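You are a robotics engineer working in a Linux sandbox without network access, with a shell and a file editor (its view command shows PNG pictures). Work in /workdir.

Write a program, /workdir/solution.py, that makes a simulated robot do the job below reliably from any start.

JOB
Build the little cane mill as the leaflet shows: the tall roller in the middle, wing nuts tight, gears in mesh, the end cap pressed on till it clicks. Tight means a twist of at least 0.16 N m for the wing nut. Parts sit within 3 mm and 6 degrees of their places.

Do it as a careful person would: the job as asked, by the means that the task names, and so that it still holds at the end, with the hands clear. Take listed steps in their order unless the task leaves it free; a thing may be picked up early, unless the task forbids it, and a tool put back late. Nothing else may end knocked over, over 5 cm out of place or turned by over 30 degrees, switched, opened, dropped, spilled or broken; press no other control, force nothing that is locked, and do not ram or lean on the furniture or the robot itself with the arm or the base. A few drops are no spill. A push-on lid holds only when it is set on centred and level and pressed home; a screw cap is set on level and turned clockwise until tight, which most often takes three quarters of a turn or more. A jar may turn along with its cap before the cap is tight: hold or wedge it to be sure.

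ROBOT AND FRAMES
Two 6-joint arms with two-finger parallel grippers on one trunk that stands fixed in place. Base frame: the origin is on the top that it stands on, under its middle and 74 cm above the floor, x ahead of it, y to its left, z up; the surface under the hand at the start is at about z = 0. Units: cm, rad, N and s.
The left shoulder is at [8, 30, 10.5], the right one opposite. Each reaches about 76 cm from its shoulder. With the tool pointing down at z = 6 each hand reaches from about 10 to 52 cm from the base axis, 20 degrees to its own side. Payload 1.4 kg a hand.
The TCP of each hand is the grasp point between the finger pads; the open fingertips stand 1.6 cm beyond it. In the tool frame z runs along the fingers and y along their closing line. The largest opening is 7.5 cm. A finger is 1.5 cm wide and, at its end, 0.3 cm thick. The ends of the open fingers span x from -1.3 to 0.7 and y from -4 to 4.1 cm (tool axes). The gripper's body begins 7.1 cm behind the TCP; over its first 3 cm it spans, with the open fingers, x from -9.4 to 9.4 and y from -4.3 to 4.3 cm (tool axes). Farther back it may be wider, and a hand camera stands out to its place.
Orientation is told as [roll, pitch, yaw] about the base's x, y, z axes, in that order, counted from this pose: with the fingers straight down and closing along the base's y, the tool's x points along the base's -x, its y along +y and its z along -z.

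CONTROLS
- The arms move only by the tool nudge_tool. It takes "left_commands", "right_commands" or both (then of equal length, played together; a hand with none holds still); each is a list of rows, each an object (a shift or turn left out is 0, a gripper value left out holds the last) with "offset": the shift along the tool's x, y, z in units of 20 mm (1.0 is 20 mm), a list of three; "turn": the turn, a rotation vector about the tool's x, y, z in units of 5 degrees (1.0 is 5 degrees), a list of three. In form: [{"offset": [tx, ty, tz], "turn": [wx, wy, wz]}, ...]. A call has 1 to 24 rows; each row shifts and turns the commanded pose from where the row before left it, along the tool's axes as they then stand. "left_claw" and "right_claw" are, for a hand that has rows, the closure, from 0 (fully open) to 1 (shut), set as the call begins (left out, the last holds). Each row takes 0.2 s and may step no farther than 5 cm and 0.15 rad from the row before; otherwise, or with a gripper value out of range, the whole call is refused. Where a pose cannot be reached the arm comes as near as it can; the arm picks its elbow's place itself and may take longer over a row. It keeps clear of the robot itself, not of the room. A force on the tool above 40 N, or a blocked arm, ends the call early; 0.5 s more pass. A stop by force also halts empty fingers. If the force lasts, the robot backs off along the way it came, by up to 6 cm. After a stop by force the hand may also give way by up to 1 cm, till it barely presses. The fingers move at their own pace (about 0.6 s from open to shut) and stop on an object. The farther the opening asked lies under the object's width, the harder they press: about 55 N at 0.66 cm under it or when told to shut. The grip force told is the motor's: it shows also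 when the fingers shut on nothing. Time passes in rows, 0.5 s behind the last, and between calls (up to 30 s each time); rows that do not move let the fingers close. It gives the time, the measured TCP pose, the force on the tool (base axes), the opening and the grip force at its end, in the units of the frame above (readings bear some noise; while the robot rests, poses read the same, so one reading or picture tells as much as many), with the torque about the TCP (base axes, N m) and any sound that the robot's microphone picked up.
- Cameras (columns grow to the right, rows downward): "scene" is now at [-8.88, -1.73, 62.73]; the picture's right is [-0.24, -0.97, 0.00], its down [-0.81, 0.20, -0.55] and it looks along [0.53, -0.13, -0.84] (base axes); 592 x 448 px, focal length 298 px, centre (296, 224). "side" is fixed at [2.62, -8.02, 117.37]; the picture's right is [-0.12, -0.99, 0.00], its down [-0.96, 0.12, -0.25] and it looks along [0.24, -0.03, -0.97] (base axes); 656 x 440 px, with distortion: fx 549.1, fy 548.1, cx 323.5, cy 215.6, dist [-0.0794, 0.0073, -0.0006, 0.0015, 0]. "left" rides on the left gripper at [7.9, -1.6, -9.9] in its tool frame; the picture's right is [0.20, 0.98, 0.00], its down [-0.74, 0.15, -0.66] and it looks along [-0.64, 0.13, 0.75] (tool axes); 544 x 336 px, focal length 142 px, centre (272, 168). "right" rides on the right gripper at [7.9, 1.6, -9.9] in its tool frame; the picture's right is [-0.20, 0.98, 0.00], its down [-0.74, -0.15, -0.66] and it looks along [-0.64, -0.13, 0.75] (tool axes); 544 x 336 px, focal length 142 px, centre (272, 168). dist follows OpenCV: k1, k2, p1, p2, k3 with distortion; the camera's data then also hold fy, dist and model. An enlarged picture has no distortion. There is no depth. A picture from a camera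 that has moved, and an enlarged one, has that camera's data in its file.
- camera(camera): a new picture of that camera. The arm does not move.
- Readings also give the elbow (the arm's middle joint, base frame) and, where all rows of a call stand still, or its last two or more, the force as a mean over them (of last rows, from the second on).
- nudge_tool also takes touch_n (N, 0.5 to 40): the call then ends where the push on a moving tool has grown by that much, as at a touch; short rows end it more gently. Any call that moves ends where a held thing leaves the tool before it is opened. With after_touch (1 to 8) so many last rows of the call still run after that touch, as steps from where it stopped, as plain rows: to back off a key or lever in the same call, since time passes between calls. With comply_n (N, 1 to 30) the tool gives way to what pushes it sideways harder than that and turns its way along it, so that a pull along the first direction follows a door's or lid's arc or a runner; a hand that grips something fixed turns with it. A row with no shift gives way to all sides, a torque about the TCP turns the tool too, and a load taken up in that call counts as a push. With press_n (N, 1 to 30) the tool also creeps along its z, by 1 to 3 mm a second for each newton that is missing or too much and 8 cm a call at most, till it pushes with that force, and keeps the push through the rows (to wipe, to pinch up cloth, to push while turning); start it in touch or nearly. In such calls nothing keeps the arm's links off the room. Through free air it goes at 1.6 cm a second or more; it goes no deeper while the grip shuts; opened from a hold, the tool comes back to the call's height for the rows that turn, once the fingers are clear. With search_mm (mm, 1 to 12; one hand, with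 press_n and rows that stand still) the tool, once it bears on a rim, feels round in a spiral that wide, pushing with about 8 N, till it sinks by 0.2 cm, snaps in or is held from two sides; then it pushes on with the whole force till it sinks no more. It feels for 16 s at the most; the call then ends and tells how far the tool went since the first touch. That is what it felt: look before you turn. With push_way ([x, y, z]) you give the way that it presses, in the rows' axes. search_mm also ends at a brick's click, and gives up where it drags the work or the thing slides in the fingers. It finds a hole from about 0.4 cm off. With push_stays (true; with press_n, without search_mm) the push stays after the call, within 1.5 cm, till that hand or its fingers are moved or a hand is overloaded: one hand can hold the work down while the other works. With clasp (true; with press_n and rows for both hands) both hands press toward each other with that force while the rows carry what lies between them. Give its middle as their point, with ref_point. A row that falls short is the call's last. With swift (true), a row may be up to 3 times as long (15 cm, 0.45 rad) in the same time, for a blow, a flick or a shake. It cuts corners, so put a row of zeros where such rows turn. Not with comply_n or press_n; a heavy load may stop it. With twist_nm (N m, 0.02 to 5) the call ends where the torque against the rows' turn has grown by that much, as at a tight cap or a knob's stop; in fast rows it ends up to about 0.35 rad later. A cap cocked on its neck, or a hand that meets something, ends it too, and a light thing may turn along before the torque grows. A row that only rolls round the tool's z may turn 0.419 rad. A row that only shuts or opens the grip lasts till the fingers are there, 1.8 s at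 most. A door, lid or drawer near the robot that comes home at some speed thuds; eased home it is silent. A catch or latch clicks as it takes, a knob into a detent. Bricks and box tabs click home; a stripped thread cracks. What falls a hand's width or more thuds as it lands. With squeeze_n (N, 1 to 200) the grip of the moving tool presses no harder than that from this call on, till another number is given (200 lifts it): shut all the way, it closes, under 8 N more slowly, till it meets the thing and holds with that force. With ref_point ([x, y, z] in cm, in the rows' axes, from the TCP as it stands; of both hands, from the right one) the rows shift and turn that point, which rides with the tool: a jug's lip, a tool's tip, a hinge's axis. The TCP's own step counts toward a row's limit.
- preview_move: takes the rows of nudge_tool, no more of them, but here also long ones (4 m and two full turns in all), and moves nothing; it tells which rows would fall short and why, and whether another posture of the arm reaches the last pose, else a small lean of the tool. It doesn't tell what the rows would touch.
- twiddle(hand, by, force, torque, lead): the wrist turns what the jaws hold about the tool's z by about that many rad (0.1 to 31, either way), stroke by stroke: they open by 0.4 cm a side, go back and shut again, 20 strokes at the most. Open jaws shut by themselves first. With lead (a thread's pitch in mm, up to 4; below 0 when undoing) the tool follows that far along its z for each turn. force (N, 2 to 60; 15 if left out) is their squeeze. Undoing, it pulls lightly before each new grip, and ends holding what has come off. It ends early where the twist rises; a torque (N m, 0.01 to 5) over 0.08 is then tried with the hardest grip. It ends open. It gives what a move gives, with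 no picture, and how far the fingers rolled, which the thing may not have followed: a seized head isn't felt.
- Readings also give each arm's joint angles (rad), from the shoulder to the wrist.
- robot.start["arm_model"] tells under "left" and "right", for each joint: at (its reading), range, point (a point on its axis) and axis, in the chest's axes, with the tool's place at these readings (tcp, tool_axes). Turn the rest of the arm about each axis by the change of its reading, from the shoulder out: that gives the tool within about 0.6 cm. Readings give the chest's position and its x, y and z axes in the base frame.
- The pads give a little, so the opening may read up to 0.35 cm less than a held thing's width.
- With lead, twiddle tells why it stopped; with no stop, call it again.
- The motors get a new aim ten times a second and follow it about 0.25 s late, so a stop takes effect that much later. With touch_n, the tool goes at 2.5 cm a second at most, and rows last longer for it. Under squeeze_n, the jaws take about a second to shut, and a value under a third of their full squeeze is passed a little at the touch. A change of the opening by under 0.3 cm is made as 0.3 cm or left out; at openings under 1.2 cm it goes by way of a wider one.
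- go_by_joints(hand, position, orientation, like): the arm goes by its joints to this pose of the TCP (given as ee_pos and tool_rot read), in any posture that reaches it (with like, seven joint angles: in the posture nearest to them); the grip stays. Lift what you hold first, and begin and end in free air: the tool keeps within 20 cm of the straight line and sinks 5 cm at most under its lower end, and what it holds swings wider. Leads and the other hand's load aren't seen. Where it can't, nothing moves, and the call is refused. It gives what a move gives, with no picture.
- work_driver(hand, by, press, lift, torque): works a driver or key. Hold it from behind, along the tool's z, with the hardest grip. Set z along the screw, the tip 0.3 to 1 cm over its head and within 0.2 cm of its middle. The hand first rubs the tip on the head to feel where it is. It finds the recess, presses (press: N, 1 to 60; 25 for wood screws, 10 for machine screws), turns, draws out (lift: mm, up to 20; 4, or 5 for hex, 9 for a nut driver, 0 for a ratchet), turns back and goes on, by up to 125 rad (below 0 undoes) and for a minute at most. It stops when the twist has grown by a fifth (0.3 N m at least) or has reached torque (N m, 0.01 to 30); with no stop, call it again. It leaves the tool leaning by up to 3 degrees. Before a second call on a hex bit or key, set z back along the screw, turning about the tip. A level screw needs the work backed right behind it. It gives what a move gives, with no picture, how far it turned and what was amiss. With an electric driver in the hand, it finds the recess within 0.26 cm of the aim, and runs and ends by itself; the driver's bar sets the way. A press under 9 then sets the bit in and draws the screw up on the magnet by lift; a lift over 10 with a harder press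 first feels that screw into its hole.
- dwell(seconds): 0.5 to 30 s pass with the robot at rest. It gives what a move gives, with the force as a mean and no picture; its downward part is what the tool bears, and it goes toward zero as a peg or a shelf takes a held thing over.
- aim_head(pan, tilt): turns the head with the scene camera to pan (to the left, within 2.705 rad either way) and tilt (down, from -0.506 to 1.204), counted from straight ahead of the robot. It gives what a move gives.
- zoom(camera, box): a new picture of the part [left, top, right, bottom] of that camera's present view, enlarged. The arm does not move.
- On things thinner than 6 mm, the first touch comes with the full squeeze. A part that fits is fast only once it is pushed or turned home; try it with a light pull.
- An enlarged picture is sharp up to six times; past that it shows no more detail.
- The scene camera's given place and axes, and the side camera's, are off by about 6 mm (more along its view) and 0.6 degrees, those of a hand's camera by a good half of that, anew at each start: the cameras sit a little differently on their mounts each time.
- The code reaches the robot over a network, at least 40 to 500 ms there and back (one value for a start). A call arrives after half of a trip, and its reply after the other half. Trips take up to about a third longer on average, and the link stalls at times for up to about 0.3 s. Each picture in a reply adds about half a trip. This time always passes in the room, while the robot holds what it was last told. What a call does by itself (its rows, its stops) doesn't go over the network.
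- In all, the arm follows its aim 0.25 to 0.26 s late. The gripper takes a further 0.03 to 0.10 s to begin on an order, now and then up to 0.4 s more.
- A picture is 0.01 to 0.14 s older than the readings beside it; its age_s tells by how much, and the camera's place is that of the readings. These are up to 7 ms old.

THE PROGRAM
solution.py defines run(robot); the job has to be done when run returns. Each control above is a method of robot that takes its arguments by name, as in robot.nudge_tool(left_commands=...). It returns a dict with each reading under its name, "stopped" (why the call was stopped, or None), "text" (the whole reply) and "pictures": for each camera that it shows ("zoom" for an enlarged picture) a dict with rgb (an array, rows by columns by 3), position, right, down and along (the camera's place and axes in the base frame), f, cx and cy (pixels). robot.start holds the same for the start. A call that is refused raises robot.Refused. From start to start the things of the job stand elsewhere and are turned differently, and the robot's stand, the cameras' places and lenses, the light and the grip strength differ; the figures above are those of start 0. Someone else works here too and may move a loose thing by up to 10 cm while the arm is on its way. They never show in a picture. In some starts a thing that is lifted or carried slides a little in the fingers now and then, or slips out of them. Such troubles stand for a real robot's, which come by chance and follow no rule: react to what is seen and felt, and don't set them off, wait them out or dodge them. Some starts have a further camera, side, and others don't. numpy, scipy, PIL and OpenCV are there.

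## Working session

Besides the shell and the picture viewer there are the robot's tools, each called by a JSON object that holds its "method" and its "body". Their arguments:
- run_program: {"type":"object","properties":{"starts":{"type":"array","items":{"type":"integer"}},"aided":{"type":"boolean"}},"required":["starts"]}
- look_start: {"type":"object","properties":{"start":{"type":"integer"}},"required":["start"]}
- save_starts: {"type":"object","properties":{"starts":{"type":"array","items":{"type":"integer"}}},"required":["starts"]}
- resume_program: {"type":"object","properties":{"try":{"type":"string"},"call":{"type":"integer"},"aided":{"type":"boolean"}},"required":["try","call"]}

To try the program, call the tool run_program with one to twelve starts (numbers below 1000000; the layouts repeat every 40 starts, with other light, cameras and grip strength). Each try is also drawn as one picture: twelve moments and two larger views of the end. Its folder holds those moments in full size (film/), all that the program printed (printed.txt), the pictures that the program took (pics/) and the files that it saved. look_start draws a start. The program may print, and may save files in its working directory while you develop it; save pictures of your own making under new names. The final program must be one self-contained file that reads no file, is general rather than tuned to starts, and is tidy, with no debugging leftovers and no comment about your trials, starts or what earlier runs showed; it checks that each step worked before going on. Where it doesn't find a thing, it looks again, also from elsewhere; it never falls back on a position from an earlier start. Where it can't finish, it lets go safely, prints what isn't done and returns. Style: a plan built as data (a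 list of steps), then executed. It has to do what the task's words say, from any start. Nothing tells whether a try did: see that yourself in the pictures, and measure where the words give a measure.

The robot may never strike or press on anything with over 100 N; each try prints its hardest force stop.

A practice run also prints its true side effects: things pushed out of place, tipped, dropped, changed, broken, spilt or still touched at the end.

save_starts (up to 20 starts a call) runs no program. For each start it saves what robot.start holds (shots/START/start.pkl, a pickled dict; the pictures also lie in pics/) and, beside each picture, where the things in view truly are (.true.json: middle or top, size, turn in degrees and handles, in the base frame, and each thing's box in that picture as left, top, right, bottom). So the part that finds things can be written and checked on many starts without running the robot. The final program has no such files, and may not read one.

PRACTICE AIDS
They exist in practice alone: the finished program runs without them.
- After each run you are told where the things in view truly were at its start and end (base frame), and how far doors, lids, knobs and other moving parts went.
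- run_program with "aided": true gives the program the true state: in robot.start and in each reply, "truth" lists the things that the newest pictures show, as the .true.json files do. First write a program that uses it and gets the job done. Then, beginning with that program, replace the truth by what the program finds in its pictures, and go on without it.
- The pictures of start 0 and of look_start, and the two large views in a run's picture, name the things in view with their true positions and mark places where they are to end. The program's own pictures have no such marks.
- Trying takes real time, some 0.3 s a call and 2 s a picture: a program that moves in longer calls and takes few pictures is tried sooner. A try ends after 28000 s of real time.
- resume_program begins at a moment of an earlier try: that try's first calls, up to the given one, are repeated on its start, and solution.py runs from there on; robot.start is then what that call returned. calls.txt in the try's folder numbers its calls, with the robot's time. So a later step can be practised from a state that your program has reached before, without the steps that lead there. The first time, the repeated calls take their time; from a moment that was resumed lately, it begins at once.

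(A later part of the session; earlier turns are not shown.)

```bash
cd /workdir && cat src/a_geo.py src/b_shape.py src/c_fit.py
```

```text
import copy
import itertools
import math
import re
from dataclasses import dataclass
from functools import lru_cache

import cv2
import numpy as np
from scipy import ndimage, optimize, spatial
from scipy.spatial.transform import Rotation

# ---------------------------------------------------------------- rigid motions (cm, rad)

X, Y, Z = np.eye(3)
DEG = math.pi / 180
TOOL_DOWN = np.diag([-1.0, 1.0, -1.0])


def unit(v):
    v = np.asarray(v, float)
    return v / max(np.linalg.norm(v), 1e-12)


def cross(a, b):
    a, b = np.asarray(a, float), np.asarray(b, float)
    return a[..., [1, 2, 0]] * b[..., [2, 0, 1]] - a[..., [2, 0, 1]] * b[..., [1, 2, 0]]


def rot(v):
    """Rotation matrix of a rotation vector."""
    return cv2.Rodrigues(np.asarray(v, float).reshape(3, 1))[0]


def rotvec(R):
    return Rotation.from_matrix(R[:3, :3]).as_rotvec()


def pose(p=(0, 0, 0), R=None):
    T = np.eye(4)
    T[:3, 3] = p
    if R is not None:
        T[:3, :3] = R
    return T


def spin(angle):
    return pose(R=rot(Z * angle))


def inv(T):
    return pose(-T[:3, :3].T @ T[:3, 3], T[:3, :3].T)


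def apply(T, pts):
    return np.asarray(pts, float) @ T[:3, :3].T + T[:3, 3]


def shifted(T, d):
    return pose(T[:3, 3] + d, T[:3, :3])


def turned(T, v, about):
    """T turned by the rotation vector v round the point `about`."""
    R = rot(v)
    return pose(about + R @ (T[:3, 3] - about), R @ T[:3, :3])


def blend(A, B, s):
    R = A[:3, :3] @ rot(s * rotvec(A[:3, :3].T @ B[:3, :3]))
    return pose(A[:3, 3] + s * (B[:3, 3] - A[:3, 3]), R)


def gap(A, B):
    """Distance and angle between two poses."""
    return np.linalg.norm(A[:3, 3] - B[:3, 3]), np.linalg.norm(rotvec(A[:3, :3].T @ B[:3, :3]))


def alike(A, B, far=0.7, turn=7 * DEG):
    return all(np.less(gap(A, B), (far, turn)))


def swing(a, b):
    """The shortest rotation vector that takes direction a to b."""
    axis = cross(a, b)
    if np.linalg.norm(axis) < 1e-9 and np.dot(a, b) < 0:
        return math.pi * unit(cross(a, X if abs(a[0]) < 0.9 else Y))
    return unit(axis) * math.atan2(np.linalg.norm(axis), np.dot(a, b))


def angle_between(a, b):
    return math.atan2(np.linalg.norm(cross(a, b)), np.dot(a, b))


def wrap(angle, period=2 * math.pi):
    return (angle + period / 2) % period - period / 2


def heading(v):
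    return math.atan2(v[1], v[0])


def frame(p, z, y):
    """Pose at p with the given z axis, its y axis as near to y as can be."""
    z = unit(z)
    x = unit(cross(y, z))
    return pose(p, np.column_stack([x, cross(z, x), z]))


# ---------------------------------------------------------------- the arms' kinematics

ARM_BASE = {"left": np.array([6.0, 30.0, 10.5]), "right": np.array([6.0, -30.0, 10.5])}
SHOULDER_OUT, UPPER_ARM, FOREARM, FOREARM_BEND = 2.0, 26.4, 25.224, 0.2402
WRIST_LINK, HAND_LENGTH, HAND_OFFSET = 7.4, 16.63, 4.4
JOINT_LOW = np.array([-2.58, -1.53, 0.035, -1.535, -1.535, -2.059])
JOINT_HIGH = np.array([2.58, 2.05, 3.05, 1.535, 1.535, 2.059])


def _turns(axis, a):
    R = np.zeros(np.shape(a) + (3, 3))
    i, j = (axis + 1) % 3, (axis + 2) % 3
    R[..., axis, axis] = 1
    R[..., i, i] = R[..., j, j] = np.cos(a)
    R[..., j, i] = np.sin(a)
    R[..., i, j] = -np.sin(a)
    return R


def chain(side, q):
    """Joint points (..., 6, 3), joint axes (..., 6, 3) and the tool pose (..., 4, 4)."""
    q = np.asarray(q, float)
    R1 = _turns(2, q[..., 0])
    out, across = R1[..., 0], R1[..., 1]
    up = np.broadcast_to(Z, out.shape)

    def along(angle):
        return out * np.sin(angle)[..., None] + up * np.cos(angle)[..., None]

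    pitch = q[..., 1] + q[..., 2] + q[..., 3]
    base = np.broadcast_to(ARM_BASE[side], out.shape)
    shoulder = base + SHOULDER_OUT * out
    elbow = shoulder + UPPER_ARM * along(q[..., 1])
    bend = elbow + FOREARM * along(q[..., 1] + q[..., 2] - FOREARM_BEND)
    wrist = bend + WRIST_LINK * along(pitch)
    R4 = R1 @ _turns(1, pitch)
    R = R4 @ _turns(0, q[..., 4]) @ _turns(2, q[..., 5])
    T = np.zeros(q.shape[:-1] + (4, 4))
    T[..., :3, :3], T[..., 3, 3] = R, 1
    T[..., :3, 3] = wrist + HAND_LENGTH * R[..., 2] + HAND_OFFSET * R[..., 0]
    points = np.stack([base, shoulder, elbow, bend, wrist, wrist], -2)
    axes = np.stack([up, across, across, across, R4[..., 0], R[..., 2]], -2)
    return points, axes, T


def joints_for(side, T):
    """Joint angles (..., 6) for tool poses (..., 4, 4), and how far inside their limits they lie."""
    x, z = T[..., :3, 0], T[..., :3, 2]
    w = T[..., :3, 3] - HAND_LENGTH * z - HAND_OFFSET * x - ARM_BASE[side]
    q1 = np.arctan2(w[..., 1], w[..., 0])
    c, s = np.cos(q1), np.sin(q1)
    pitch = np.arctan2(z[..., 0] * c + z[..., 1] * s, z[..., 2]) % (2 * math.pi)
    pitch = np.where(pitch > 5.5, pitch - 2 * math.pi, pitch)
    q5 = np.arcsin(np.clip(z[..., 0] * s - z[..., 1] * c, -1, 1))
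    r = np.hypot(w[..., 0], w[..., 1]) - SHOULDER_OUT - WRIST_LINK * np.sin(pitch)
    h = w[..., 2] - WRIST_LINK * np.cos(pitch)
    fold = (r * r + h * h - UPPER_ARM ** 2 - FOREARM ** 2) / (2 * UPPER_ARM * FOREARM)
    knee = np.arccos(np.clip(fold, -1, 1))
    q2 = np.arctan2(r, h) - np.arctan2(FOREARM * np.sin(knee), UPPER_ARM + FOREARM * np.cos(knee))
    q3 = knee + FOREARM_BEND
    R5 = _turns(2, q1) @ _turns(1, pitch) @ _turns(0, q5)
    q6 = np.arctan2((R5[..., 1] * x).sum(-1), (R5[..., 0] * x).sum(-1))
    q = np.stack([q1, q2, q3, pitch - q2 - q3, q5, q6], -1)
    room = np.minimum(q - JOINT_LOW, JOINT_HIGH - q).min(-1)
    return q, np.minimum(room, np.where(fold < 1, knee - 0.25, -fold))


def read_pose(reply, side):
    R = Rotation.from_euler("xyz", reply[side + "_tool_rot"]).as_matrix() @ TOOL_DOWN
    return pose(reply[side + "_ee_pos"], R)


# ---------------------------------------------------------------- shapes: solids and their edges

GREY, COLOURED, OUTLINE = 0, 1, 2
CHANNEL_WEIGHTS = np.array([[1.0, 1.0, 1.0], [0.45, 1.6, 1.6], [0.1, 1.8, 0.6]], np.float32)


def polygon(r, n, first=0.0):
    a = first + np.arange(n) * 2 * math.pi / n
    return np.column_stack([r * np.cos(a), r * np.sin(a)])


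class Shape:
    """A union of cylinders and convex blocks, with the edges that a picture shows of it."""

    def __init__(self, step=0.12, paint=GREY):
        self.step, self.paint = step, paint
        self.samples, self.sides, self.rods, self.blocks, self.hulls = [], [], [], [], []

    def _add(self, pts, dirs, paint=None, mouth=(0, 0, 0, 0)):
        tail = np.tile([*mouth, self.paint if paint is None else paint], (len(pts), 1))
        self.samples.append(np.hstack([pts, np.broadcast_to(dirs, pts.shape), tail]))

    def line(self, a, b, paint=None):
        a, b = np.asarray(a, float), np.asarray(b, float)
        n = max(1, round(np.linalg.norm(b - a) / self.step))
        self._add(a + np.outer((np.arange(n) + 0.5) / n, b - a), unit(b - a), paint)

    def loop(self, pts, paint=None):
        for a, b in zip(pts, np.roll(pts, -1, 0)):
            self.line(a, b, paint)

    def circle(self, r, z, at=(0, 0), mouth=None, step=None):
        """A round edge; with mouth = (radius, z) it lies in a recess and shows only through that."""
        n = max(16, round(2 * math.pi * r / (step or self.step)))
        a = (np.arange(n) + 0.5) * 2 * math.pi / n
        c, s = np.cos(a), np.sin(a)
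        pts = np.column_stack([at[0] + r * c, at[1] + r * s, np.full(n, z)])
        self._add(pts, np.column_stack([-s, c, 0 * a]), None, (*at, mouth[1], mouth[0]) if mouth else (0, 0, 0, 0))

    def rod(self, a, b, r, solid=True, sides=True, paint=None):
        a, b = np.asarray(a, float), np.asarray(b, float)
        u, length = unit(b - a), np.linalg.norm(b - a)
        if solid:
            self.rods.append([*a, *u, length, r])
            ring = polygon(r, 16) @ rot(swing(Z, u))[:, :2].T
            self.hulls.append(np.vstack([a + ring, b + ring]))
        if sides:
            n = max(1, round(length / self.step))
            for s in (np.arange(n) + 0.5) / n:
                self.sides.append([*(a + s * (b - a)), *u, r, self.paint if paint is None else paint])

    def drum(self, r, z0, z1, at=(0, 0), rims=(True, True), sides=True, step=None):
        self.rod((*at, z0), (*at, z1), r, sides=sides)
        for z, drawn in zip((z0, z1), rims):
            if drawn:
                self.circle(r, z, at, step=step)

    def block(self, bottom, top, edges=True):
        """A convex solid between two faces whose corners match."""
        bottom, top = np.asarray(bottom, float), np.asarray(top, float)
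        corners = np.vstack([bottom, top])
        planes = np.unique(np.round(spatial.ConvexHull(corners).equations, 4), axis=0)
        self.blocks.append(planes)
        self.hulls.append(corners)
        if edges:
            self.loop(bottom)
            self.loop(top)
            for a, b in zip(bottom, top):
                self.line(a, b)

    def prism(self, outline, z0, z1, edges=True):
        self.block([(*p, z0) for p in outline], [(*p, z1) for p in outline], edges)

    def box(self, x0, x1, y0, y1, z0, z1, edges=True):
        self.prism([(x0, y0), (x1, y0), (x1, y1), (x0, y1)], z0, z1, edges)

    def finish(self):
        self.samples = np.vstack(self.samples) if self.samples else np.zeros((0, 11))
        self.sides, self.rods = np.reshape(self.sides, (-1, 8)), np.reshape(self.rods, (-1, 8))
        most = max([len(b) for b in self.blocks], default=1)
        self.blocks = np.reshape([np.resize(b, (most, 4)) for b in self.blocks], (-1, most, 4))
        ends = np.vstack(self.hulls + [self.samples[:, :3]])
        self.centre, self.half = (ends.min(0) + ends.max(0)) / 2, (ends.max(0) - ends.min(0)) / 2
        self.radius = np.linalg.norm(self.half)
        return self

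    def crossed(self, start, way, grow=-0.03, ahead=1.0):
        """Which of the rays start + t * way, 0 < t < ahead, pass through the solid."""
        hit = np.zeros(len(start), bool)
        if len(self.rods):
            a, u, length, r = self.rods[:, :3], self.rods[:, 3:6], self.rods[:, 6], self.rods[:, 7] + grow
            oz, dz = start @ u.T - (a * u).sum(1), way @ u.T
            dz = np.where(abs(dz) < 1e-9, 1e-9, dz)
            A = np.maximum((way * way).sum(1)[:, None] - dz * dz, 1e-9)
            B = (start * way).sum(1)[:, None] - way @ a.T - oz * dz
            C = (start * start).sum(1)[:, None] - 2 * start @ a.T + (a * a).sum(1) - oz * oz - r * r
            root = np.sqrt(np.maximum(B * B - A * C, 0))
            t0, t1 = (-grow - oz) / dz, (length + grow - oz) / dz
            enter = np.maximum(np.maximum((-B - root) / A, np.minimum(t0, t1)), 0)
            leave = np.minimum(np.minimum((-B + root) / A, np.maximum(t0, t1)), ahead)
            hit |= (enter < leave).any(1)
        if len(self.blocks):
            normals = self.blocks[..., :3].reshape(-1, 3)
            size = (len(start),) + self.blocks.shape[:2]
            out = (start @ normals.T).reshape(size) + self.blocks[..., 3] - grow
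            rate = (way @ normals.T).reshape(size)
            rate = np.where(abs(rate) < 1e-9, 1e-9, rate)
            t = -out / rate
            enter = np.where(rate < 0, t, 0).max(2)
            leave = np.where(rate > 0, t, ahead).min(2)
            hit |= (np.maximum(enter, 0) < np.minimum(leave, ahead)).any(1)
        return hit

    def distance(self, pts):
        """How far points lie from the solid (for blocks, at least how far); negative inside."""
        best = np.full(len(pts), np.inf)
        if len(self.rods):
            a, u, length, r = self.rods[:, :3], self.rods[:, 3:6], self.rods[:, 6], self.rods[:, 7]
            z = pts @ u.T - (a * u).sum(1)
            square = (pts * pts).sum(1)[:, None] - 2 * pts @ a.T + (a * a).sum(1) - z * z
            side, end = np.sqrt(np.maximum(square, 0)) - r, np.maximum(-z, z - length)
            d = np.hypot(np.maximum(side, 0), np.maximum(end, 0)) + np.minimum(np.maximum(side, end), 0)
            best = d.min(1)
        if len(self.blocks):
            out = (pts @ self.blocks[..., :3].reshape(-1, 3).T).reshape((len(pts),) + self.blocks.shape[:2])
            best = np.minimum(best, (out + self.blocks[..., 3]).max(2).min(1))
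        return best

    def edges_from(self, eye, thin=1):
        """Points, directions and paints of the edges that an eye (in the shape's frame) sees."""
        S, rods = self.samples[::thin], self.sides[::thin]
        pts, dirs, paints = S[:, :3], S[:, 3:6], S[:, 10]
        start, seen = pts.copy(), np.ones(len(S), bool)
        deep = S[:, 9] > 0
        if deep.any():
            way = eye - pts[deep]
            t = (S[deep, 8] - pts[deep, 2]) / np.where(abs(way[:, 2]) < 1e-6, 1e-6, way[:, 2])
            start[deep] += t[:, None] * way
            seen[deep] = (t > 0) & (np.linalg.norm(start[deep, :2] - S[deep, 6:8], axis=1) < S[deep, 9])
        if len(rods):
            u, r = rods[:, 3:6], rods[:, 6:7]
            e = eye - rods[:, :3]
            e -= (e * u).sum(1)[:, None] * u
            far = np.maximum(np.linalg.norm(e, axis=1)[:, None], 1e-6)
            k = np.minimum(r / far, 1)
            near, aside = rods[:, :3] + r * k * e / far, r * np.sqrt(1 - k * k) * cross(u, e / far)
            limbs = np.vstack([near + aside, near - aside])
            pts, start = np.vstack([pts, limbs]), np.vstack([start, limbs])
            dirs, paints = np.vstack([dirs, u, u]), np.hstack([paints, rods[:, 7], rods[:, 7]])
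            seen = np.hstack([seen, k[:, 0] < 1, k[:, 0] < 1])
        seen &= ~self.crossed(start, eye - start)
        rim = seen & (paints == OUTLINE)
        seen[rim] = ~self.crossed(pts[rim], pts[rim] - eye)
        return pts[seen], dirs[seen], paints[seen].astype(int)


# ---------------------------------------------------------------- fitting shapes to pictures


class View:
    """A picture with the pose C of its camera, and what may hide things in it: (shape, pose) pairs."""

    def __init__(self, picture, C, camera="", covers=(), grey=None):
        self.rgb = np.ascontiguousarray(picture["rgb"][..., :3])
        self.f, self.centre = picture["f"], np.array([picture["cx"], picture["cy"]]) - 0.5
        self.C, self.camera, self.covers = C, camera, list(covers)
        self.size = np.array(self.rgb.shape[1::-1])
        self.grey, self._levels = grey, {}

    def level(self, blur):
        """Brightness and two colour differences, smoothed."""
        if blur not in self._levels:
            mix = np.array([[0.33, 0.4, 0.27], [0.6, -0.6, 0.0], [0.25, 0.35, -0.6]], np.float32)
            self._levels[blur] = cv2.GaussianBlur(self.rgb.astype(np.float32) @ mix.T, (0, 0), blur)
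        return self._levels[blur]

    def pixels(self, seen):
        """Pixels of points given in the camera's frame."""
        return self.f * seen[..., :2] / np.maximum(seen[..., 2:], 0.5) + self.centre

    def project(self, pts):
        return self.pixels(apply(inv(self.C), pts))

    def scale(self, point):
        """Pixels to the cm at a point."""
        return self.f / max(apply(inv(self.C), point)[2], 1.0)

    def inside(self, uv, margin=3):
        return ((uv > margin) & (uv < self.size - 1 - margin)).all(-1)


def camera_pose(picture):
    R = np.column_stack([picture["right"], picture["down"], picture["along"]])
    left, _, right = np.linalg.svd(R)
    return pose(picture["position"], left @ right)


def covered(pts, eye, covers, grow=0.05):
    """Which world points the (shape, pose) pairs hide from the eye."""
    hidden = np.zeros(len(pts), bool)
    if not len(pts):
        return hidden
    way = eye - pts
    square = (way * way).sum(1)
    for shape, T in covers:
        off = apply(T, shape.centre) - pts
        t = np.clip((off * way).sum(1) / square, 0, 1)
        near = ~hidden & (np.linalg.norm(off - t[:, None] * way, axis=1) < shape.radius + 0.3)
        if near.any():
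            lift = pts[near] + way[near] * (0.25 / np.sqrt(square[near]))[:, None]
            hidden[near] = shape.crossed(apply(inv(T), lift), way[near] @ T[:3, :3], grow)
    return hidden


class Unknown:
    """A pose to be found: a first guess, and how far it may shift (cm) and turn (degrees)."""

    def __init__(self, T, shift, turn, axes=None, about=None):
        self.guess, self.T, self.x = T, T, np.zeros(6)
        axes = np.eye(3) if axes is None else axes
        self.about = T[:3, 3] if about is None else np.asarray(about, float)
        self.spread = np.zeros((6, 6))
        self.spread[:3, :3] = axes * shift
        self.spread[3:, 3:] = axes * np.multiply(turn, DEG)

    def at(self, x):
        d = self.spread @ x
        return shifted(turned(self.guess, d[3:], self.about), d[:3])


class Sighting:
    """A shape in a view. Its pose and the camera's are chains of fixed and unknown poses."""

    def __init__(self, view, shape, links, camera=None, covers=(), most=450, weight=1.0, pitch=2.5):
        self.view, self.shape, self.links = view, shape, links
        self.camera = camera or [view.C]
        self.covers, self.most, self.weight, self.pitch, self.length = list(covers), most, weight, pitch, 0.0

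    @staticmethod
    def _product(links):
        T = np.eye(4)
        for link in links:
            T = T @ (link.T if isinstance(link, Unknown) else link)
        return T

    def relative(self):
        return inv(self._product(self.camera)) @ self._product(self.links)

    def trace(self, hide=True):
        """The visible edge points in the camera's frame, their pixels, normals and paints."""
        view, C, T = self.view, self._product(self.camera), self._product(self.links)
        M = inv(C) @ T
        eye = inv(M)[:3, 3]
        spacing = self.shape.step * view.f / max(np.linalg.norm(eye - self.shape.centre), 5)
        thin = max(1, int(self.pitch / spacing))
        pts, dirs, paints = self.shape.edges_from(eye, thin)
        seen, dirs = apply(M, pts), dirs @ M[:3, :3].T
        uv = view.pixels(seen)
        along = dirs[:, :2] - seen[:, :2] * dirs[:, 2:] / np.maximum(seen[:, 2:], 0.5)
        length = np.linalg.norm(along, axis=1)
        keep = np.flatnonzero((seen[:, 2] > 2) & view.inside(uv) & (length > 0.2))
        if hide:
            keep = keep[~covered(apply(T, pts[keep]), C[:3, 3], self.covers)]
            keep = keep[~covered(apply(view.C, seen[keep]), view.C[:3, 3], view.covers, 0.15)]
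        self.length = length[keep].clip(0, 1).sum() * thin * self.shape.step
        if len(keep) > self.most:
            keep = keep[np.linspace(0, len(keep) - 1, self.most).astype(int)]
        along = along[keep] / length[keep, None]
        return seen[keep], uv[keep], np.column_stack([-along[:, 1], along[:, 0]]), paints[keep]


PROFILE = 14


def edge_profiles(view, uv, normals, paints, pitch):
    """How strong an edge of the right direction is at each step along the normals, from 0 to 1."""
    image = view.level(0.7 if pitch < 1.3 else 1.2 if pitch < 2.6 else 2.4)
    steps = np.arange(-PROFILE - 1, PROFILE + 2) * pitch
    along = np.column_stack([normals[:, 1], -normals[:, 0]]) * max(1.6, pitch)
    at = uv[:, None, None] + along[:, None, None] * np.array([-1, 0, 1])[:, None, None]
    at = (at + normals[:, None, None] * steps[:, None]).reshape(len(uv), -1, 2).astype(np.float32)
    strip = cv2.remap(image, at, None, cv2.INTER_LINEAR, borderMode=cv2.BORDER_REPLICATE)
    strip = strip.reshape(len(uv), 3, -1, 3)
    light = strip[:, 1, 1:-1, 0]
    strip = strip * CHANNEL_WEIGHTS[paints][:, None, None]
    across = np.linalg.norm((strip[:, :, 2:] - strip[:, :, :-2]).mean(1), axis=-1) / (2 * min(pitch, 1.5))
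    askew = np.linalg.norm(strip[:, 2, 1:-1] - strip[:, 0, 1:-1], axis=-1) / (2 * max(1.6, pitch))
    clutter = ndimage.uniform_filter1d(askew, 7, axis=1)
    clean = np.maximum(across - 0.7 * askew, 0)
    return across, clean / (clean + 1.5 + 0.02 * light + 1.5 * clutter)


def edge_peaks(across, strength):
    """Sub-step places of the edges along each profile, and their strengths (0 where there is none)."""
    low, mid, high = across[:, :-2], across[:, 1:-1], across[:, 2:]
    peak = (mid >= low) & (mid > high)
    bend = np.where(peak, low - 2 * mid + high, -1) - 1e-6
    places = np.arange(-PROFILE + 1, PROFILE) + np.where(peak, 0.5 * (low - high) / bend, 0)
    nearby = ndimage.maximum_filter1d(mid, 9, axis=1) + 1e-6
    return places, np.where(peak, strength[:, 1:-1] ** 2 * np.sqrt(mid / nearby), 0)


class Fit:
    """Moves the unknown poses till the shapes' edges lie on those of the pictures."""

    def __init__(self, sightings, unknowns):
        self.sightings, self.unknowns = sightings, unknowns
        self.x = np.concatenate([unknown.x for unknown in unknowns])
        self.cov = np.eye(len(self.x))
        self.rng = np.random.default_rng(0)
        self.support, self.counts = [0.0] * len(sightings), [0] * len(sightings)

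    def _set(self, x):
        for i, unknown in enumerate(self.unknowns):
            unknown.x = x[6 * i:6 * i + 6]
            unknown.T = unknown.at(unknown.x)

    def _twists(self):
        """For each sighting, how its shape moves in the camera's frame with each parameter."""
        now = [inv(s.relative()) for s in self.sightings]
        twists = np.zeros((len(now), 6, len(self.x)))
        for k in range(len(self.x)):
            self._set(self.x + 1e-4 * (np.arange(len(self.x)) == k))
            for i, s in enumerate(self.sightings):
                D = s.relative() @ now[i]
                twists[i, :, k] = D[0, 3], D[1, 3], D[2, 3], D[2, 1], D[0, 2], D[1, 0]
        self._set(self.x)
        return twists * 1e4

    def _measure(self, spread):
        """Edge profiles of all sightings, wide enough for that covariance, and their Jacobians."""
        rows = []
        for i, (s, twist) in enumerate(zip(self.sightings, self._twists())):
            seen, uv, normals, paints = s.trace()
            self.counts[i] = len(uv)
            if not len(uv):
                continue
            push = np.column_stack([normals, -(normals * seen[:, :2]).sum(1) / seen[:, 2]]) * s.view.f / seen[:, 2:]
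            J = np.hstack([push, cross(seen, push)]) @ twist
            reach = 2.5 * np.sqrt(((J @ spread) * J).sum(1).mean())
            pitch = float(np.clip(reach / PROFILE, 0.8, 8))
            places, power = edge_peaks(*edge_profiles(s.view, uv, normals, paints, pitch))
            rows.append((J / pitch, places, power, np.full(len(uv), s.weight), np.full(len(uv), i)))
        return [np.concatenate(column) for column in zip(*rows)] if rows else None

    def _search(self, J, places, power, weight, spread):
        """The best step among random ones, drawn ever closer round the best so far."""
        few = slice(None, None, max(1, len(J) // 500))
        field = np.pad(ndimage.gaussian_filter1d(power[few], 0.9, axis=1) * 2.25, ((0, 0), (1, 1)))
        field = (np.minimum(field, 0.6) * weight[few, None]).astype(np.float32)
        Jf, base = J[few].astype(np.float32), np.arange(len(field))[:, None] * field.shape[1]
        root = np.linalg.cholesky(spread + 1e-9 * np.eye(len(spread)))

        def merit(steps):
            index = np.clip(Jf @ steps.T.astype(np.float32) + PROFILE + 0.5, 0, field.shape[1] - 1).astype(np.int32)
            return field.ravel()[base + index].sum(0) - 0.002 * len(field) * ((self.x + steps) ** 2).sum(1)

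        pool = np.vstack([0 * self.x, self.rng.standard_normal((1500, len(self.x))) @ root.T])
        for scale, kept in ((0.5, 40), (0.3, 20), (0.2, 12), (0.1, 6)):
            best = pool[np.argsort(-merit(pool))[:kept]]
            noise = self.rng.standard_normal((kept * (700 // kept), len(self.x))) @ root.T
            pool = np.vstack([best, np.repeat(best, 700 // kept, 0) + scale * noise])
        return pool[np.argmax(merit(pool))]

    def _settle(self, J, places, power, weight, step, widths):
        for width in widths:
            pull = power * np.exp(-0.5 * ((places - (J @ step)[:, None]) / width) ** 2)
            target = places[np.arange(len(J)), pull.argmax(1)]
            w = weight * pull.max(1) / (pull.max(1) + 0.15) / (2.5 * width) ** 2
            H = J.T @ (J * w[:, None]) + np.eye(len(step))
            step = np.linalg.solve(H, J.T @ (w * target) - self.x)
        self.cov = np.linalg.inv(H)
        return step

    def run(self, scales=(1.0, 0.35, 0.0)):
        """One round for each scale of the search (in units of the first guess's spread; 0: none)."""
        for scale in scales:
            spread = scale ** 2 * np.eye(len(self.x))
            measured = self._measure(spread)
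            if measured is None:
                break
            J, places, power, weight, owner = measured
            step = self._search(J, places, power, weight, spread) if scale else 0 * self.x
            step = self._settle(J, places, power, weight, step, (1.6, 1.2, 1.2, 0.9, 0.9, 0.9))
            self.x = self.x + step
            self._set(self.x)
            hits = (np.sqrt(power) * np.exp(-0.5 * ((places - (J @ step)[:, None]) / 1.2) ** 2)).max(1)
            self.support = [hits[owner == i].mean() if n else 0.0 for i, n in enumerate(self.counts)]
        return self

    def hunt(self, scales, tries, enough=1.0):
        """Run from ever new starts, round the first guess and round the best fit so far, and keep the best."""
        first, best = self.x, (-np.inf,)
        for attempt in range(tries):
            jump = self.rng.standard_normal(len(first)) * scales[0]
            self.x = first + 0.8 * jump * bool(attempt) if attempt % 2 == 0 else best[1] + 0.4 * jump
            self._set(self.x)
            self.run(scales)
            merit = self.score - 0.002 * (self.x ** 2).sum()
            if merit > best[0]:
                best = (merit, self.x, self.cov, self.support, list(self.counts))
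            if best[0] > enough:
                break
        _, self.x, self.cov, self.support, self.counts = best
        self._set(self.x)
        return self

    def score_of(self, sightings):
        """The share of their edges that the pictures bear out."""
        counts = [count * (s in sightings) for s, count in zip(self.sightings, self.counts)]
        return float(np.dot(self.support, counts) / max(sum(counts), 1))

    @property
    def score(self):
        return self.score_of(self.sightings)

    def doubt(self, unknown):
        """The covariance of an unknown's shift and turn."""
        i = 6 * self.unknowns.index(unknown)
        return unknown.spread @ self.cov[i:i + 6, i:i + 6] @ unknown.spread.T
```

```bash
cd /workdir && cat src/d_kit.py src/e_arm.py
```

```text
# ---------------------------------------------------------------- the kit
# The world frame has its origin under the middle of the mill's foot, on the board; x points away
# from the spout. A part's frame has its origin at the bottom of its axis and z up, as it is built in.

TABLE = -1.2
BOARD = (-12.45, 20.55, -44.0, 44.0)
SHAFTS, STUDS, HOLDERS = (-5.0, 0.0, 5.0), (-10.8, 10.8), ((14.0, 20.0), (14.0, 29.0), (14.0, 38.0))
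STUD_TOP, HUB_FLATS, HEX_PLAY = 12.9, 2.1, 8 * DEG


def at_height(outline, z):
    return [(*p, z) for p in outline]


def foot_shape():
    s = Shape(0.2, COLOURED)
    s.box(-5.8, 5.8, -12.8, 12.8, 0, 1.0, False)
    s.box(-8.5, -5.6, -1.6, 1.6, 0, 1.7, False)
    corners = np.array([(-5.8, -2), (-5.8, -12.8), (5.8, -12.8), (5.8, 12.8), (-5.8, 12.8), (-5.8, 2)])
    for a, b in zip(corners, corners[1:]):
        low, high = np.minimum(a, b) - 0.2, np.maximum(a, b) + 0.2
        s.box(low[0], high[0], low[1], high[1], 0, 2.0, False)
        s.rod((*a, 2.0), (*b, 2.0), 0.2, paint=OUTLINE)
    for y in SHAFTS:
        s.drum(1.7, 1.0, 2.5, (0, y), (False, True), False, 0.12)
        s.circle(0.92, 2.35, (0, y), (1.07, 2.5), 0.12)
    for y in STUDS:
        s.drum(1.3, 1.0, 2.5, (0, y), (False, True), False, 0.12)
        s.drum(0.39, 2.5, STUD_TOP - 0.05, (0, y), (False, False))
        s.circle(0.3, STUD_TOP, (0, y))
    return s.finish()


def board_shape():
    s, (x0, x1, y0, y1) = Shape(0.5, COLOURED), BOARD
    for inset, z in ((0.22, 0.08), (0.0, -0.28)):
        s.loop(at_height([(x0 + inset, y0 + inset), (x1 - inset, y0 + inset), (x1 - inset, y1 - inset),
                          (x0 + inset, y1 - inset)], z))
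    s.step = 0.2
    for at in HOLDERS:
        s.drum(2.2, 0, 2.1, at, (False, True))
        s.circle(0.61, 2.1, at)
    for y in (-8.0, 8.0):
        s.box(12.2, 17.8, y - 0.5, y + 0.5, 0, 0.8, False)
    return s.finish()


def slab_shape(rim=None):
    """The board's body, or only a rim of that width round it."""
    s, (x0, x1, y0, y1) = Shape(), BOARD
    for box in [(x0, x0 + rim, y0, y1), (x1 - rim, x1, y0, y1), (x0, x1, y0, y0 + rim), (x0, x1, y1 - rim, y1)] \
            if rim else [BOARD]:
        s.box(*box, TABLE, -0.1, False)
    return s.finish()


def leaflet_shape():
    s, section = Shape(0.6), [(0, 0), (14.9, 25.7), (19, 0)]
    s.block([(x, -21, z) for x, z in section], [(x, 21, z) for x, z in section], False)
    s.loop([(0, -21, 0.1), (0, 21, 0.1), (14.9, 21, 25.7), (14.9, -21, 25.7)])
    return s.finish()


def heap_shape(radius):
    s = Shape()
    s.drum(radius, 0, 6.0)
    s.drum(0.65 * radius, 6.0, 11.0)
    return s.finish()


def bush_shape():
    s = Shape(0.08, COLOURED)
    s.drum(0.78, 0, 0.2, rims=(True, False), sides=False)
    s.drum(0.89, 0.11, 1.5)
    s.drum(1.39, 1.5, 2.3)
    s.circle(0.63, 0)
    s.circle(0.77, 2.3)
    s.circle(0.63, 2.13, mouth=(0.77, 2.3))
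    return s.finish()


def roller_shape(top, tip=None, flutes=0):
    s = Shape(0.12)
    for at in polygon(2.34, flutes) if flutes else ():
        s.line((*at, 2.0), (*at, 8.5))
    s.drum(0.46, 0, 0.2, rims=(True, False), sides=False)
    s.drum(0.59, 0.13, 2.0)
    s.drum(2.34, 2.0, 8.5)
    s.drum(0.59, 8.5, 9.5)
    s.drum(0.54, 9.5, top - 0.15, rims=(False, False))
    s.drum(0.39, top - 0.2, top, rims=(False, True), sides=False)
    if tip:
        s.drum(0.29, top, tip)
    return s.finish()


def shaft_shape(top):
    """The six-sided upper end of a roller."""
    s = Shape(0.06)
    s.prism(polygon(0.577, 6), 9.5, top - 0.17, False)
    for corner in polygon(0.577, 6):
        s.line((*corner, 9.6), (*corner, top - 0.17))
    s.loop(at_height(polygon(0.577, 6), top - 0.17))
    s.loop(at_height(polygon(0.41, 6), top))
    return s.finish()


def spacer_shape():
    s = Shape(0.1)
    s.drum(0.9, 0, 7.5)
    for z, depth in ((0, 0.15), (7.5, -0.15)):
        s.circle(0.44, z + depth, mouth=(0.6, z), step=0.05)
    return s.finish()


def bridge_shape():
    s = Shape(0.2, COLOURED)
    s.box(-2.3, 2.3, -12.5, 12.5, 0, 1.0)
    for y in SHAFTS + STUDS:
        s.circle(0.61 if y in SHAFTS else 0.4, 1.0, (0, y), step=0.1)
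    return s.finish()


def nut_shape():
    s = Shape(0.06, COLOURED)
    s.drum(0.9, 0, 1.1)
    s.circle(0.42, 1.1)
    s.circle(0.42, 0)
    wing = [(0.7, 0.15), (1.35, 0.4), (2.08, 1.2), (2.07, 1.92), (1.59, 2.1), (0.67, 1.06)]
    for k in (1, -1):
        s.block([(k * x, -0.17, z) for x, z in wing], [(k * x, 0.17, z) for x, z in wing])
    return s.finish()


def gear_shape():
    s = Shape(0.1)
    s.drum(2.1, 0, 1.2, rims=(False, False), sides=False)
    s.drum(1.19, 1.2, 2.37, rims=(False, True))
    tooth = [(2.05, -0.275), (2.5, -0.235), (2.85, -0.085), (2.85, 0.085), (2.5, 0.235), (2.05, 0.275)]
    for k in range(12):
        low, high = (apply(spin(k * 30 * DEG), at_height(tooth, z)) for z in (0, 1.2))
        s.block(low, high, False)
        for i in range(5):
            s.line(low[i], low[i + 1])
            s.line(high[i], high[i + 1])
        s.line(low[2], high[2])
        s.line(low[3], high[3])
        s.line(high[5], apply(spin(30 * DEG), high[0]))
    s.step = 0.04
    s.loop(at_height(polygon(0.612, 6), 2.4))
    s.loop(at_height(polygon(0.612, 6), 0))
    return s.finish()


def crank_shape():
    s = Shape(0.15, COLOURED)
    s.box(0.9, 13.9, -0.75, 0.75, 0.4, 1.2)
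    s.drum(1.1, 1.2, 6.5, (13.3, 0))
    s.drum(0.78, 6.5, 7.0, (13.3, 0), (False, True), False)
    s.step = 0.07
    s.drum(1.2, 0, 1.6)
    s.loop(at_height(polygon(0.612, 6, 30 * DEG), 1.6))
    return s.finish()


def cap_shape():
    s = Shape(0.07, COLOURED)
    s.drum(1.1, 0, 1.21)
    s.drum(0.79, 1.2, 1.5, rims=(False, True), sides=False)
    s.circle(0.43, 0)
    return s.finish()


def plain_shape(*drums):
    s = Shape(0.3)
    for r, z0, z1 in drums:
        s.drum(r, z0, z1)
    return s.finish()


@dataclass
class Hold:
    """Where a part may be gripped: a point, the width there and the closing lines' headings (degrees)."""
    point: tuple
    width: float
    headings: tuple = (0,)
    cost: float = 0.0


@dataclass(eq=False)
class Kind:
    """A kind of part. It looks the same after 1/turns of a turn round its axis (24: it is round).
    It may be found at these tilts, and be laid down at the first tilt of a pair to rest at the second."""
    name: str
    count: int
    colour: str
    shape: Shape
    turns: int
    holds: list
    tilts: tuple
    lays: tuple = ((0, 0),)
    solid: Shape = None
    pattern: Shape = None
    weight: float = 0.0
    centre: tuple = (0, 0, 0.5)

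    def __post_init__(self):
        self.solid, self.pattern = self.solid or self.shape, self.pattern or self.shape
        self.middle = self.shape.centre
        skin = np.vstack([self.solid.samples[:, :3]] + [self._skin(rod) for rod in self.solid.rods])
        self.skin = skin[np.unique(np.round(skin / 0.35), axis=0, return_index=True)[1]]

    @staticmethod
    def _skin(rod):
        rings = np.linspace(0, rod[6], max(2, round(rod[6] / 0.7)))
        return np.array([(*(rod[:2] + p), rod[2] + z) for z in rings for p in polygon(rod[7], round(6 + 6 * rod[7]))])


def along_axis(width, heights, cost=0.0):
    return [Hold((0, 0, z), width, cost=cost) for z in heights]


def roller_kind(name, count, top, tip, shaft_holds):
    holds = [Hold((0, 0, z), 4.65, cost=0.15 * abs(z - 5.4)) for z in (4.2, 5.4, 6.6, 7.7)]
    return Kind(name, count, "steel", roller_shape(top, tip), 24, holds + along_axis(1.1, shaft_holds, 2.0),
                (0, 90, 101, 80), ((90, 90),), pattern=roller_shape(top, tip, 12), weight=4.7, centre=(0, 0, 5.4))


BUSH = Kind("bush", 3, "bronze", bush_shape(), 24, along_axis(2.8, [1.9]) + along_axis(1.8, [0.6], 0.3), (0, 180, 72, 90, 35),
            ((0, 0), (15, 0), (72, 72), (88, 72), (102, 72), (180, 180)))
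SIDE_ROLLER = roller_kind("side roller", 2, 11.8, None, [10.6])
KING_ROLLER = roller_kind("king roller", 1, 14.2, 15.1, [10.8, 12.4])
SPACER = Kind("spacer", 2, "grey", spacer_shape(), 24, along_axis(1.8, [3.8, 5.0, 6.2]), (0, 90), ((0, 0), (90, 90)))
BRIDGE = Kind("bridge", 1, "red", bridge_shape(), 2,
              [Hold((0, y, 0.5), 4.6, cost=0.15 * abs(y)) for y in (-4, -2.5, -1, 1, 2.5, 4)], (0,), weight=3.0)
NUT = Kind("wing nut", 2, "bronze", nut_shape(), 2,
           [Hold((0, 0, 0.7), 1.8, (90,)), Hold((0, 0, 1.55), 4.15, (0,), 0.6), Hold((0, 0, 1.55), 4.05, (-16, 16), 3.0),
            Hold((1.6, 0, 1.5), 0.35, (90, 270), 0.5)],
           (0, 25, 48, 90, 125, 180), ((0, 0), (15, 0), (28, 0), (40, 0), (90, 90)))
GEAR = Kind("gear", 3, "black", gear_shape(), 6, [Hold((0, 0, 2.0), 2.35, (30,))], (0, 16, 180, 145),
            solid=plain_shape((2.85, 0, 1.2), (1.2, 1.2, 2.4)))
CRANK = Kind("crank", 1, "red", crank_shape(), 1,
             [Hold((x, 0, 0.8), 1.5, (90, 270), 0.25 * (x - 2.2)) for x in (2.2, 3.0, 4.2, 6.0)], (0,))
CAP = Kind("end cap", 1, "yellow", cap_shape(), 24, along_axis(2.2, [0.5, 0.9]), (0, 180, 90, 45),
           ((0, 0), (20, 0), (90, 90), (78, 90), (102, 90), (180, 180)))
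KINDS = [BRIDGE, CRANK, GEAR, BUSH, NUT, CAP, KING_ROLLER, SIDE_ROLLER, SPACER]

FOOT_SHAPE, BOARD_SHAPE, LEAFLET_SHAPE = foot_shape(), board_shape(), leaflet_shape()
SLAB_SHAPE, RIM_SHAPE = slab_shape(), slab_shape(0.45)
SHAFT_SHAPES = {SIDE_ROLLER.name: shaft_shape(11.8), KING_ROLLER.name: shaft_shape(14.2)}


def ground(pts):
    """The height of the foot's tray, the board or the table under points."""
    x0, x1, y0, y1 = BOARD
    x, y = pts[..., 0], pts[..., 1]
    return np.where((x > x0) & (x < x1) & (y > y0) & (y < y1), 1.0 * ((abs(x) < 5.8) & (abs(y) < 12.8)), TABLE)


def ground_distance(pts):
    x0, x1, y0, y1 = BOARD
    x, y, z = pts[..., 0], pts[..., 1], pts[..., 2]
    beyond = np.maximum(np.maximum(x0 - x, x - x1), np.maximum(y0 - y, y - y1))
    to_board = np.where(beyond > 0, np.hypot(beyond, np.maximum(z, 0)), z)
    return np.minimum(to_board, z - TABLE)


def resting(kind, R, xy):
    """The pose of a part with that orientation and its middle over xy, let down on the board or table."""
    T = pose(np.array([xy[0], xy[1], 0.0]) - R @ kind.middle, R)
    skin = apply(T, kind.skin)
    return shifted(T, Z * (ground(skin) - skin[:, 2]).max())


def body_clearance(side, q, opening):
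    """For readings (n, 6), how far the hand is from where the robot stops it short of its own arm and foot plate."""
    points, _, T = chain(side, q)
    finger = np.array([(-0.1, -0.2, 0.1, 1.8), (-3.7, 1.3, -2.7, 1.2), (-0.2, 1.4, -5.7, 2.1), (-6.5, 1.0, -6.5, 2.8)])
    balls = np.vstack([finger + (0, opening / 2, 0, 0), (-7.2, 1.6, -8.3, 3.5), (-1.7, 1.2, -8.3, 3.7)])
    balls = np.vstack([balls, balls * (1, -1, 1, 1), (*CAMERA_BOX[side][:2], -11.0, 2.0)])
    pts = balls[:, :3] @ T[:, :3, :3].transpose(0, 2, 1) + T[:, None, :3, 3]
    to_plate = np.linalg.norm(np.maximum(abs(pts - ARM_BASE[side] + 6 * Z) - (1.3, 7.9, 0), 0), axis=-1) - 2.3
    off, along = pts - points[:, 1:2], points[:, 2:3] - points[:, 1:2]
    share = np.clip((off * along).sum(-1) / UPPER_ARM ** 2, 0, 1)
    return (np.minimum(to_plate, np.linalg.norm(off - share[..., None] * along, axis=-1) - 4.1) - balls[:, 3]).min(1)


# ---------------------------------------------------------------- the hands' and arms' bodies

OPEN = 7.5
FINGERTIP = np.array([0.0, 0.0, 1.6])
CAMERA_BOX = {"left": (8.25, -1.7, -10.3), "right": (8.25, 1.7, -10.3)}


def finger_thickness(z):
    return float(np.interp(z, [-4.5, -2.0, 0.0, 1.6], [2.4, 1.4, 0.7, 0.3]))


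def finger_shape(sign):
    """A finger in the tool's frame, with its pad at y = 0."""
    s = Shape(0.3)
    for outline in ([(0.65, 1.6), (-0.7, 1.6), (-4.5, -2.4), (-4.5, -6.3), (0.9, -6.3)],
                    [(-4.5, -2.4), (-9.5, -4.5), (-9.5, -6.3), (-4.5, -6.3)]):
        s.block([(x, 0, z) for x, z in outline], [(x, sign * finger_thickness(z), z) for x, z in outline], False)
    return s.finish()


def palm_shape():
    s = Shape(0.3)
    s.box(-9.6, 1.0, -4.4, 4.4, -8.3, -5.3, False)
    s.drum(3.1, -19.0, -8.3, (-HAND_OFFSET, 0))
    return s.finish()


FINGER_SHAPES, PALM_SHAPE = {sign: finger_shape(sign) for sign in (1, -1)}, palm_shape()


def hand_covers(T, opening):
    fingers = [(shape, T @ pose(Y * sign * opening / 2)) for sign, shape in FINGER_SHAPES.items()]
    return fingers + [(PALM_SHAPE, T)]


@lru_cache(maxsize=None)
def hand_balls(side, opening):
    """Balls (x, y, z, radius) that fill a hand, in the tool's frame."""
    balls = []
    for z in (1.42, 1.0, 0.55, 0.05, -0.5, -1.15, -1.9, -2.75, -3.7, -4.7):
        r = finger_thickness(z) / 2
        back = np.interp(z, [-4.5, -2.4, 1.6], [-9.5, -4.5, -0.7]) + 1.1 * r
        for x in np.linspace(back, 0.7 - 0.8 * r, min(6, round((0.7 - back) / 0.45))):
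            balls += [(x, sign * (opening / 2 + r), z, r) for sign in (1, -1)]
    balls += [(x, y, -7.0, 2.0) for x in np.linspace(-8.2, -0.4, 5) for y in (-3.1, -1.0, 1.0, 3.1)]
    balls += [(-HAND_OFFSET, 0, z, 3.5) for z in (-10, -13, -16)] + [(-8, 0, -9.5, 2.0)]
    balls += [(*p, 1.2) for p in np.linspace((-0.5, 0, -11.5), CAMERA_BOX[side], 7)[:-1]]
    return np.array(balls + [(*CAMERA_BOX[side], 2.2)])


def link_ends(points, axes):
    """The thick parts of an arm as (from, to, radius)."""
    base, shoulder, elbow, bend, wrist = (points[..., i, :] for i in range(5))
    motor = wrist - 7.0 * axes[..., 4, :]
    return [(base - 8 * Z, shoulder, 4.5), (shoulder, elbow, 4.2), (elbow, bend, 4.2), (bend, motor, 3.8),
            (wrist, motor, 3.3)]


# ---------------------------------------------------------------- an arm: its errors and its moves

ERROR_SIZES = np.r_[[0.7] * 3, [0.8 * DEG] * 3, [2.0 * DEG] * 6, [0.28, 0.28, 0.38], [0.35 * DEG] * 3, [0.5 * DEG] * 3]
STIFFNESS = np.array([300.0, 350.0, 220.0, 17.0, 10.0, 10.0])


class Trouble(Exception):
    """A step went otherwise than planned."""


class Link:
    """The robot, with its latest readings and the number of clicks that it has heard."""

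    def __init__(self, robot):
        self.robot, self.last, self.clicks = robot, robot.start, 0

    def call(self, name, **arguments):
        try:
            reply = getattr(self.robot, name)(**arguments)
        except self.robot.Refused as refusal:
            raise Trouble(f"{name} was refused: {refusal}") from refusal
        if "left_ee_pos" in reply:
            self.last = reply
        self.clicks += bool(re.search(r"heard:.*(snap|click)", reply["text"]))
        return reply


@dataclass(eq=False)
class Sight:
    """By a view taken at the readings q, the camera was at C; cov is the doubt of that, as a twist round `about`."""
    view: View
    q: np.ndarray
    C: np.ndarray
    about: np.ndarray
    cov: np.ndarray
    score: float


def rows_through(poses):
    steps = [inv(A) @ B for A, B in zip(poses, poses[1:])]
    return [{"offset": (D[:3, 3] / 2).tolist(), "turn": (rotvec(D) / (5 * DEG)).tolist()} for D in steps]


class Arm:
    """One arm. Its methods take true poses in the world; the readings differ from those by
    errors of its stand, joints and camera mount, which it learns from pictures of the mill."""

    def __init__(self, link, side):
        self.link, self.side = link, side
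        self.stand, self.bias = np.eye(4), np.eye(4)
        self.drawn_mount = inv(self.read()) @ camera_pose(link.robot.start["pictures"][side])
        self.errors, self.caution = np.zeros(len(ERROR_SIZES)), 0.0
        self.held, self.in_hand, self.held_width, self.sent = None, None, 0.0, self.read()

    # ---- where it is

    def read(self):
        return read_pose(self.link.last, self.side)

    @property
    def q(self):
        return joints_for(self.side, self.read())[0]

    @property
    def opening(self):
        return float(self.link.last[self.side + "_grip_width"])

    @property
    def base(self):
        e = self.errors
        return self.bias @ self.stand @ shifted(turned(np.eye(4), e[3:6], ARM_BASE[self.side]), e[:3])

    @property
    def mount(self):
        return self.drawn_mount @ pose(self.errors[12:15], rot(self.errors[15:18]))

    def _slack(self, q):
        """By how much the true joint angles exceed the readings: offsets, and sag under the arm's weight."""
        lean = np.sin(np.cumsum(q[..., 1:4], -1) - [0, FOREARM_BEND, FOREARM_BEND])
        load = np.cumsum((lean * [1.0, 0.6, 0.2])[..., ::-1], -1)[..., ::-1]
        slack = np.broadcast_to(self.errors[6:12], q.shape).copy()
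        slack[..., 1:4] += load * self.errors[18:21]
        return slack

    def chain(self, q):
        points, axes, T = chain(self.side, q + self._slack(q))
        base = self.base
        return apply(base, points), axes @ base[:3, :3].T, base @ T

    def tool_at(self, q):
        return self.chain(np.asarray(q, float))[2]

    @property
    def tool(self):
        return self.tool_at(self.q)

    def joints(self, T):
        """The readings at which the tool has these poses, and how far inside the limits they lie."""
        true, room = joints_for(self.side, inv(self.base) @ T)
        q = true - self._slack(true - self._slack(true))
        room = np.minimum(room, np.minimum(q - JOINT_LOW, JOINT_HIGH - q).min(-1))
        return q, np.minimum(room, q[..., 2] - FOREARM_BEND - 0.25)

    def covers(self, whole=True):
        """The arm, or only what its own camera may see of it, as things that hide others in a picture."""
        points, axes, T = self.chain(self.q)
        links = Shape()
        for a, b, r in link_ends(points, axes)[:None if whole else 2]:
            along = 0.8 * r * unit(b - a)
            links.rod(a - along, b + along, r + 0.8)
        if whole:
            box = apply(T, CAMERA_BOX[self.side])
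            links.rod(apply(T, (-1, 0, -11.5)), box, 1.0)
            links.rod(box - 1.6 * T[:3, 2], box + 1.6 * T[:3, 2], 1.8)
        return [(links.finish(), np.eye(4))] + hand_covers(T, self.opening)

    def seen_at(self, T):
        """Take in where the tool truly is; this holds for the poses near by."""
        self.bias = T @ inv(self.tool) @ self.bias

    def camera_at(self, q):
        return self.tool_at(q) @ self.mount

    def learn(self, sights):
        """Fit the errors to some sights. Returns how far each then disagrees, in units of its doubt."""
        qs, seen, abouts = (np.array([getattr(sight, name) for sight in sights]) for name in ("q", "C", "about"))
        floor = np.diag([0.06] * 3 + [0.12 * DEG] * 3) ** 2
        whiten, unseen = np.linalg.inv(np.linalg.cholesky([sight.cov + floor for sight in sights])), np.linalg.inv(seen)

        def misfits(x):
            self.errors = x * ERROR_SIZES
            D = self.camera_at(qs) @ unseen
            shift = np.einsum("nij,nj->ni", D[:, :3, :3], abouts) + D[:, :3, 3] - abouts
            return np.einsum("nij,nj->ni", whiten, np.hstack([shift, Rotation.from_matrix(D[:, :3, :3]).as_rotvec()]))

        def softened(x):
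            each = misfits(x)
            return np.r_[(each / (1 + (each ** 2).mean(1, keepdims=True) / 4) ** 0.25).ravel(), x]

        return np.sqrt((misfits(optimize.least_squares(softened, self.errors / ERROR_SIZES, max_nfev=15).x) ** 2).mean(1))

    # ---- moving

    def aim(self, q, force=0.0):
        """The poses to command for these readings. The joints give way under the held part's weight,
        and under the force with which it is to press down."""
        points, axes, T = chain(self.side, q)
        if not self.held:
            return T
        centre = T[..., :3, :] @ np.r_[apply(self.in_hand, self.held.kind.centre), 1.0]
        torques = (cross((centre[..., None, :] - points) / 100, Z * (force - self.held.kind.weight)) * axes).sum(-1)
        return chain(self.side, q - torques / STIFFNESS)[2]

    def send(self, rows, opening=None, **options):
        """Play rows; returns the last reply. Ends at the first call that is stopped."""
        if opening is not None:
            options[self.side + "_claw"] = float(np.clip(1 - opening / OPEN, 0, 1))
        for first in range(0, len(rows), 24):
            reply = self.link.call("nudge_tool", **{self.side + "_commands": rows[first:first + 24]}, **options)
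            if "robot's body" in reply["text"]:
                self.caution += 0.3
                raise Trouble(f"the {self.side} hand came too near its own arm")
            if reply["stopped"]:
                break
        return reply

    def play(self, poses, opening=None, **options):
        """Command these poses, going on from the last one commanded."""
        rows, self.sent = rows_through([self.sent, *poses]), poses[-1]
        reply = self.send(rows, opening, **options)
        if reply["stopped"]:
            self.sent = self.aim(self.q)
        return reply

    def follow(self, path, pace=1.0):
        """Go along a path of joint readings, slower near its ends and corners."""
        self.sent, poses = self.aim(path[0]), []
        for a, b in zip(path, path[1:]):
            T = chain(self.side, np.linspace(a, b, 41))[2]
            turn = Rotation.from_matrix(T[:-1, :3, :3].transpose(0, 2, 1) @ T[1:, :3, :3]).magnitude()
            effort = np.maximum(np.linalg.norm(np.diff(T[:, :3, 3], axis=0), axis=1) / 4.2, turn / 0.14)
            done = np.r_[0, np.cumsum(effort / pace + 1e-9)]
            count = math.ceil(done[-1] + 1.0)
            speed = np.minimum(np.minimum(np.arange(count) + 1, np.arange(count, 0, -1)) / 2, 1)
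            shares = np.interp(np.cumsum(speed) / speed.sum() * done[-1], done, np.linspace(0, 1, 41))
            poses += list(self.aim(a + np.outer(shares, b - a)))
        reply = self.play(poses)
        if reply["stopped"] or gap(self.read(), chain(self.side, path[-1])[2])[0] > 2.5:
            raise Trouble(f"the {self.side} arm fell short of its way ({reply['stopped']})")

    def reach(self, *targets, force=0.0, step=1.5, **options):
        """Command straight lines through true poses. What the hand touches holds it back like a spring."""
        poses, A, pushed = [], self.tool, self.sent
        for B in targets:
            far, turn = np.maximum(gap(A, B), gap(pushed, self.aim(self.joints(B)[0], force)))
            shares = np.linspace(0, 1, max(1, math.ceil(max(far / step, turn / 0.11))) + 1)[1:]
            line = self.aim(self.joints(np.array([blend(A, B, s) for s in shares]))[0], force)
            lag = pushed @ inv(self.aim(self.joints(A)[0], force))
            poses += [blend(lag @ T, T, s) for T, s in zip(line, shares)]
            A, pushed = B, poses[-1]
        return self.play(poses, **options)

    def glide(self, *targets, **options):
        """Go through true poses in free air, making up for what the hand is off by now."""
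        self.sent = self.aim(self.q)
        return self.reach(*targets, **options)

    def settle(self, T, within=0.06, tries=3):
        """Correct the pose till the readings agree with T."""
        for _ in range(tries):
            far, turn = gap(self.tool, T)
            if far < within and turn < 5 * within * DEG + 0.2 * DEG:
                return
            self.glide(T)

    def sweep(self, poses, opening, **options):
        """Set the fingers, and once they are there go through true poses, one to a row."""
        self.sent = self.aim(self.q)
        return self.play([self.sent] * 3 + list(self.aim(self.joints(np.array(poses))[0])), opening, **options)

    def set_opening(self, opening, **options):
        return self.send([{}], opening, **options)
```

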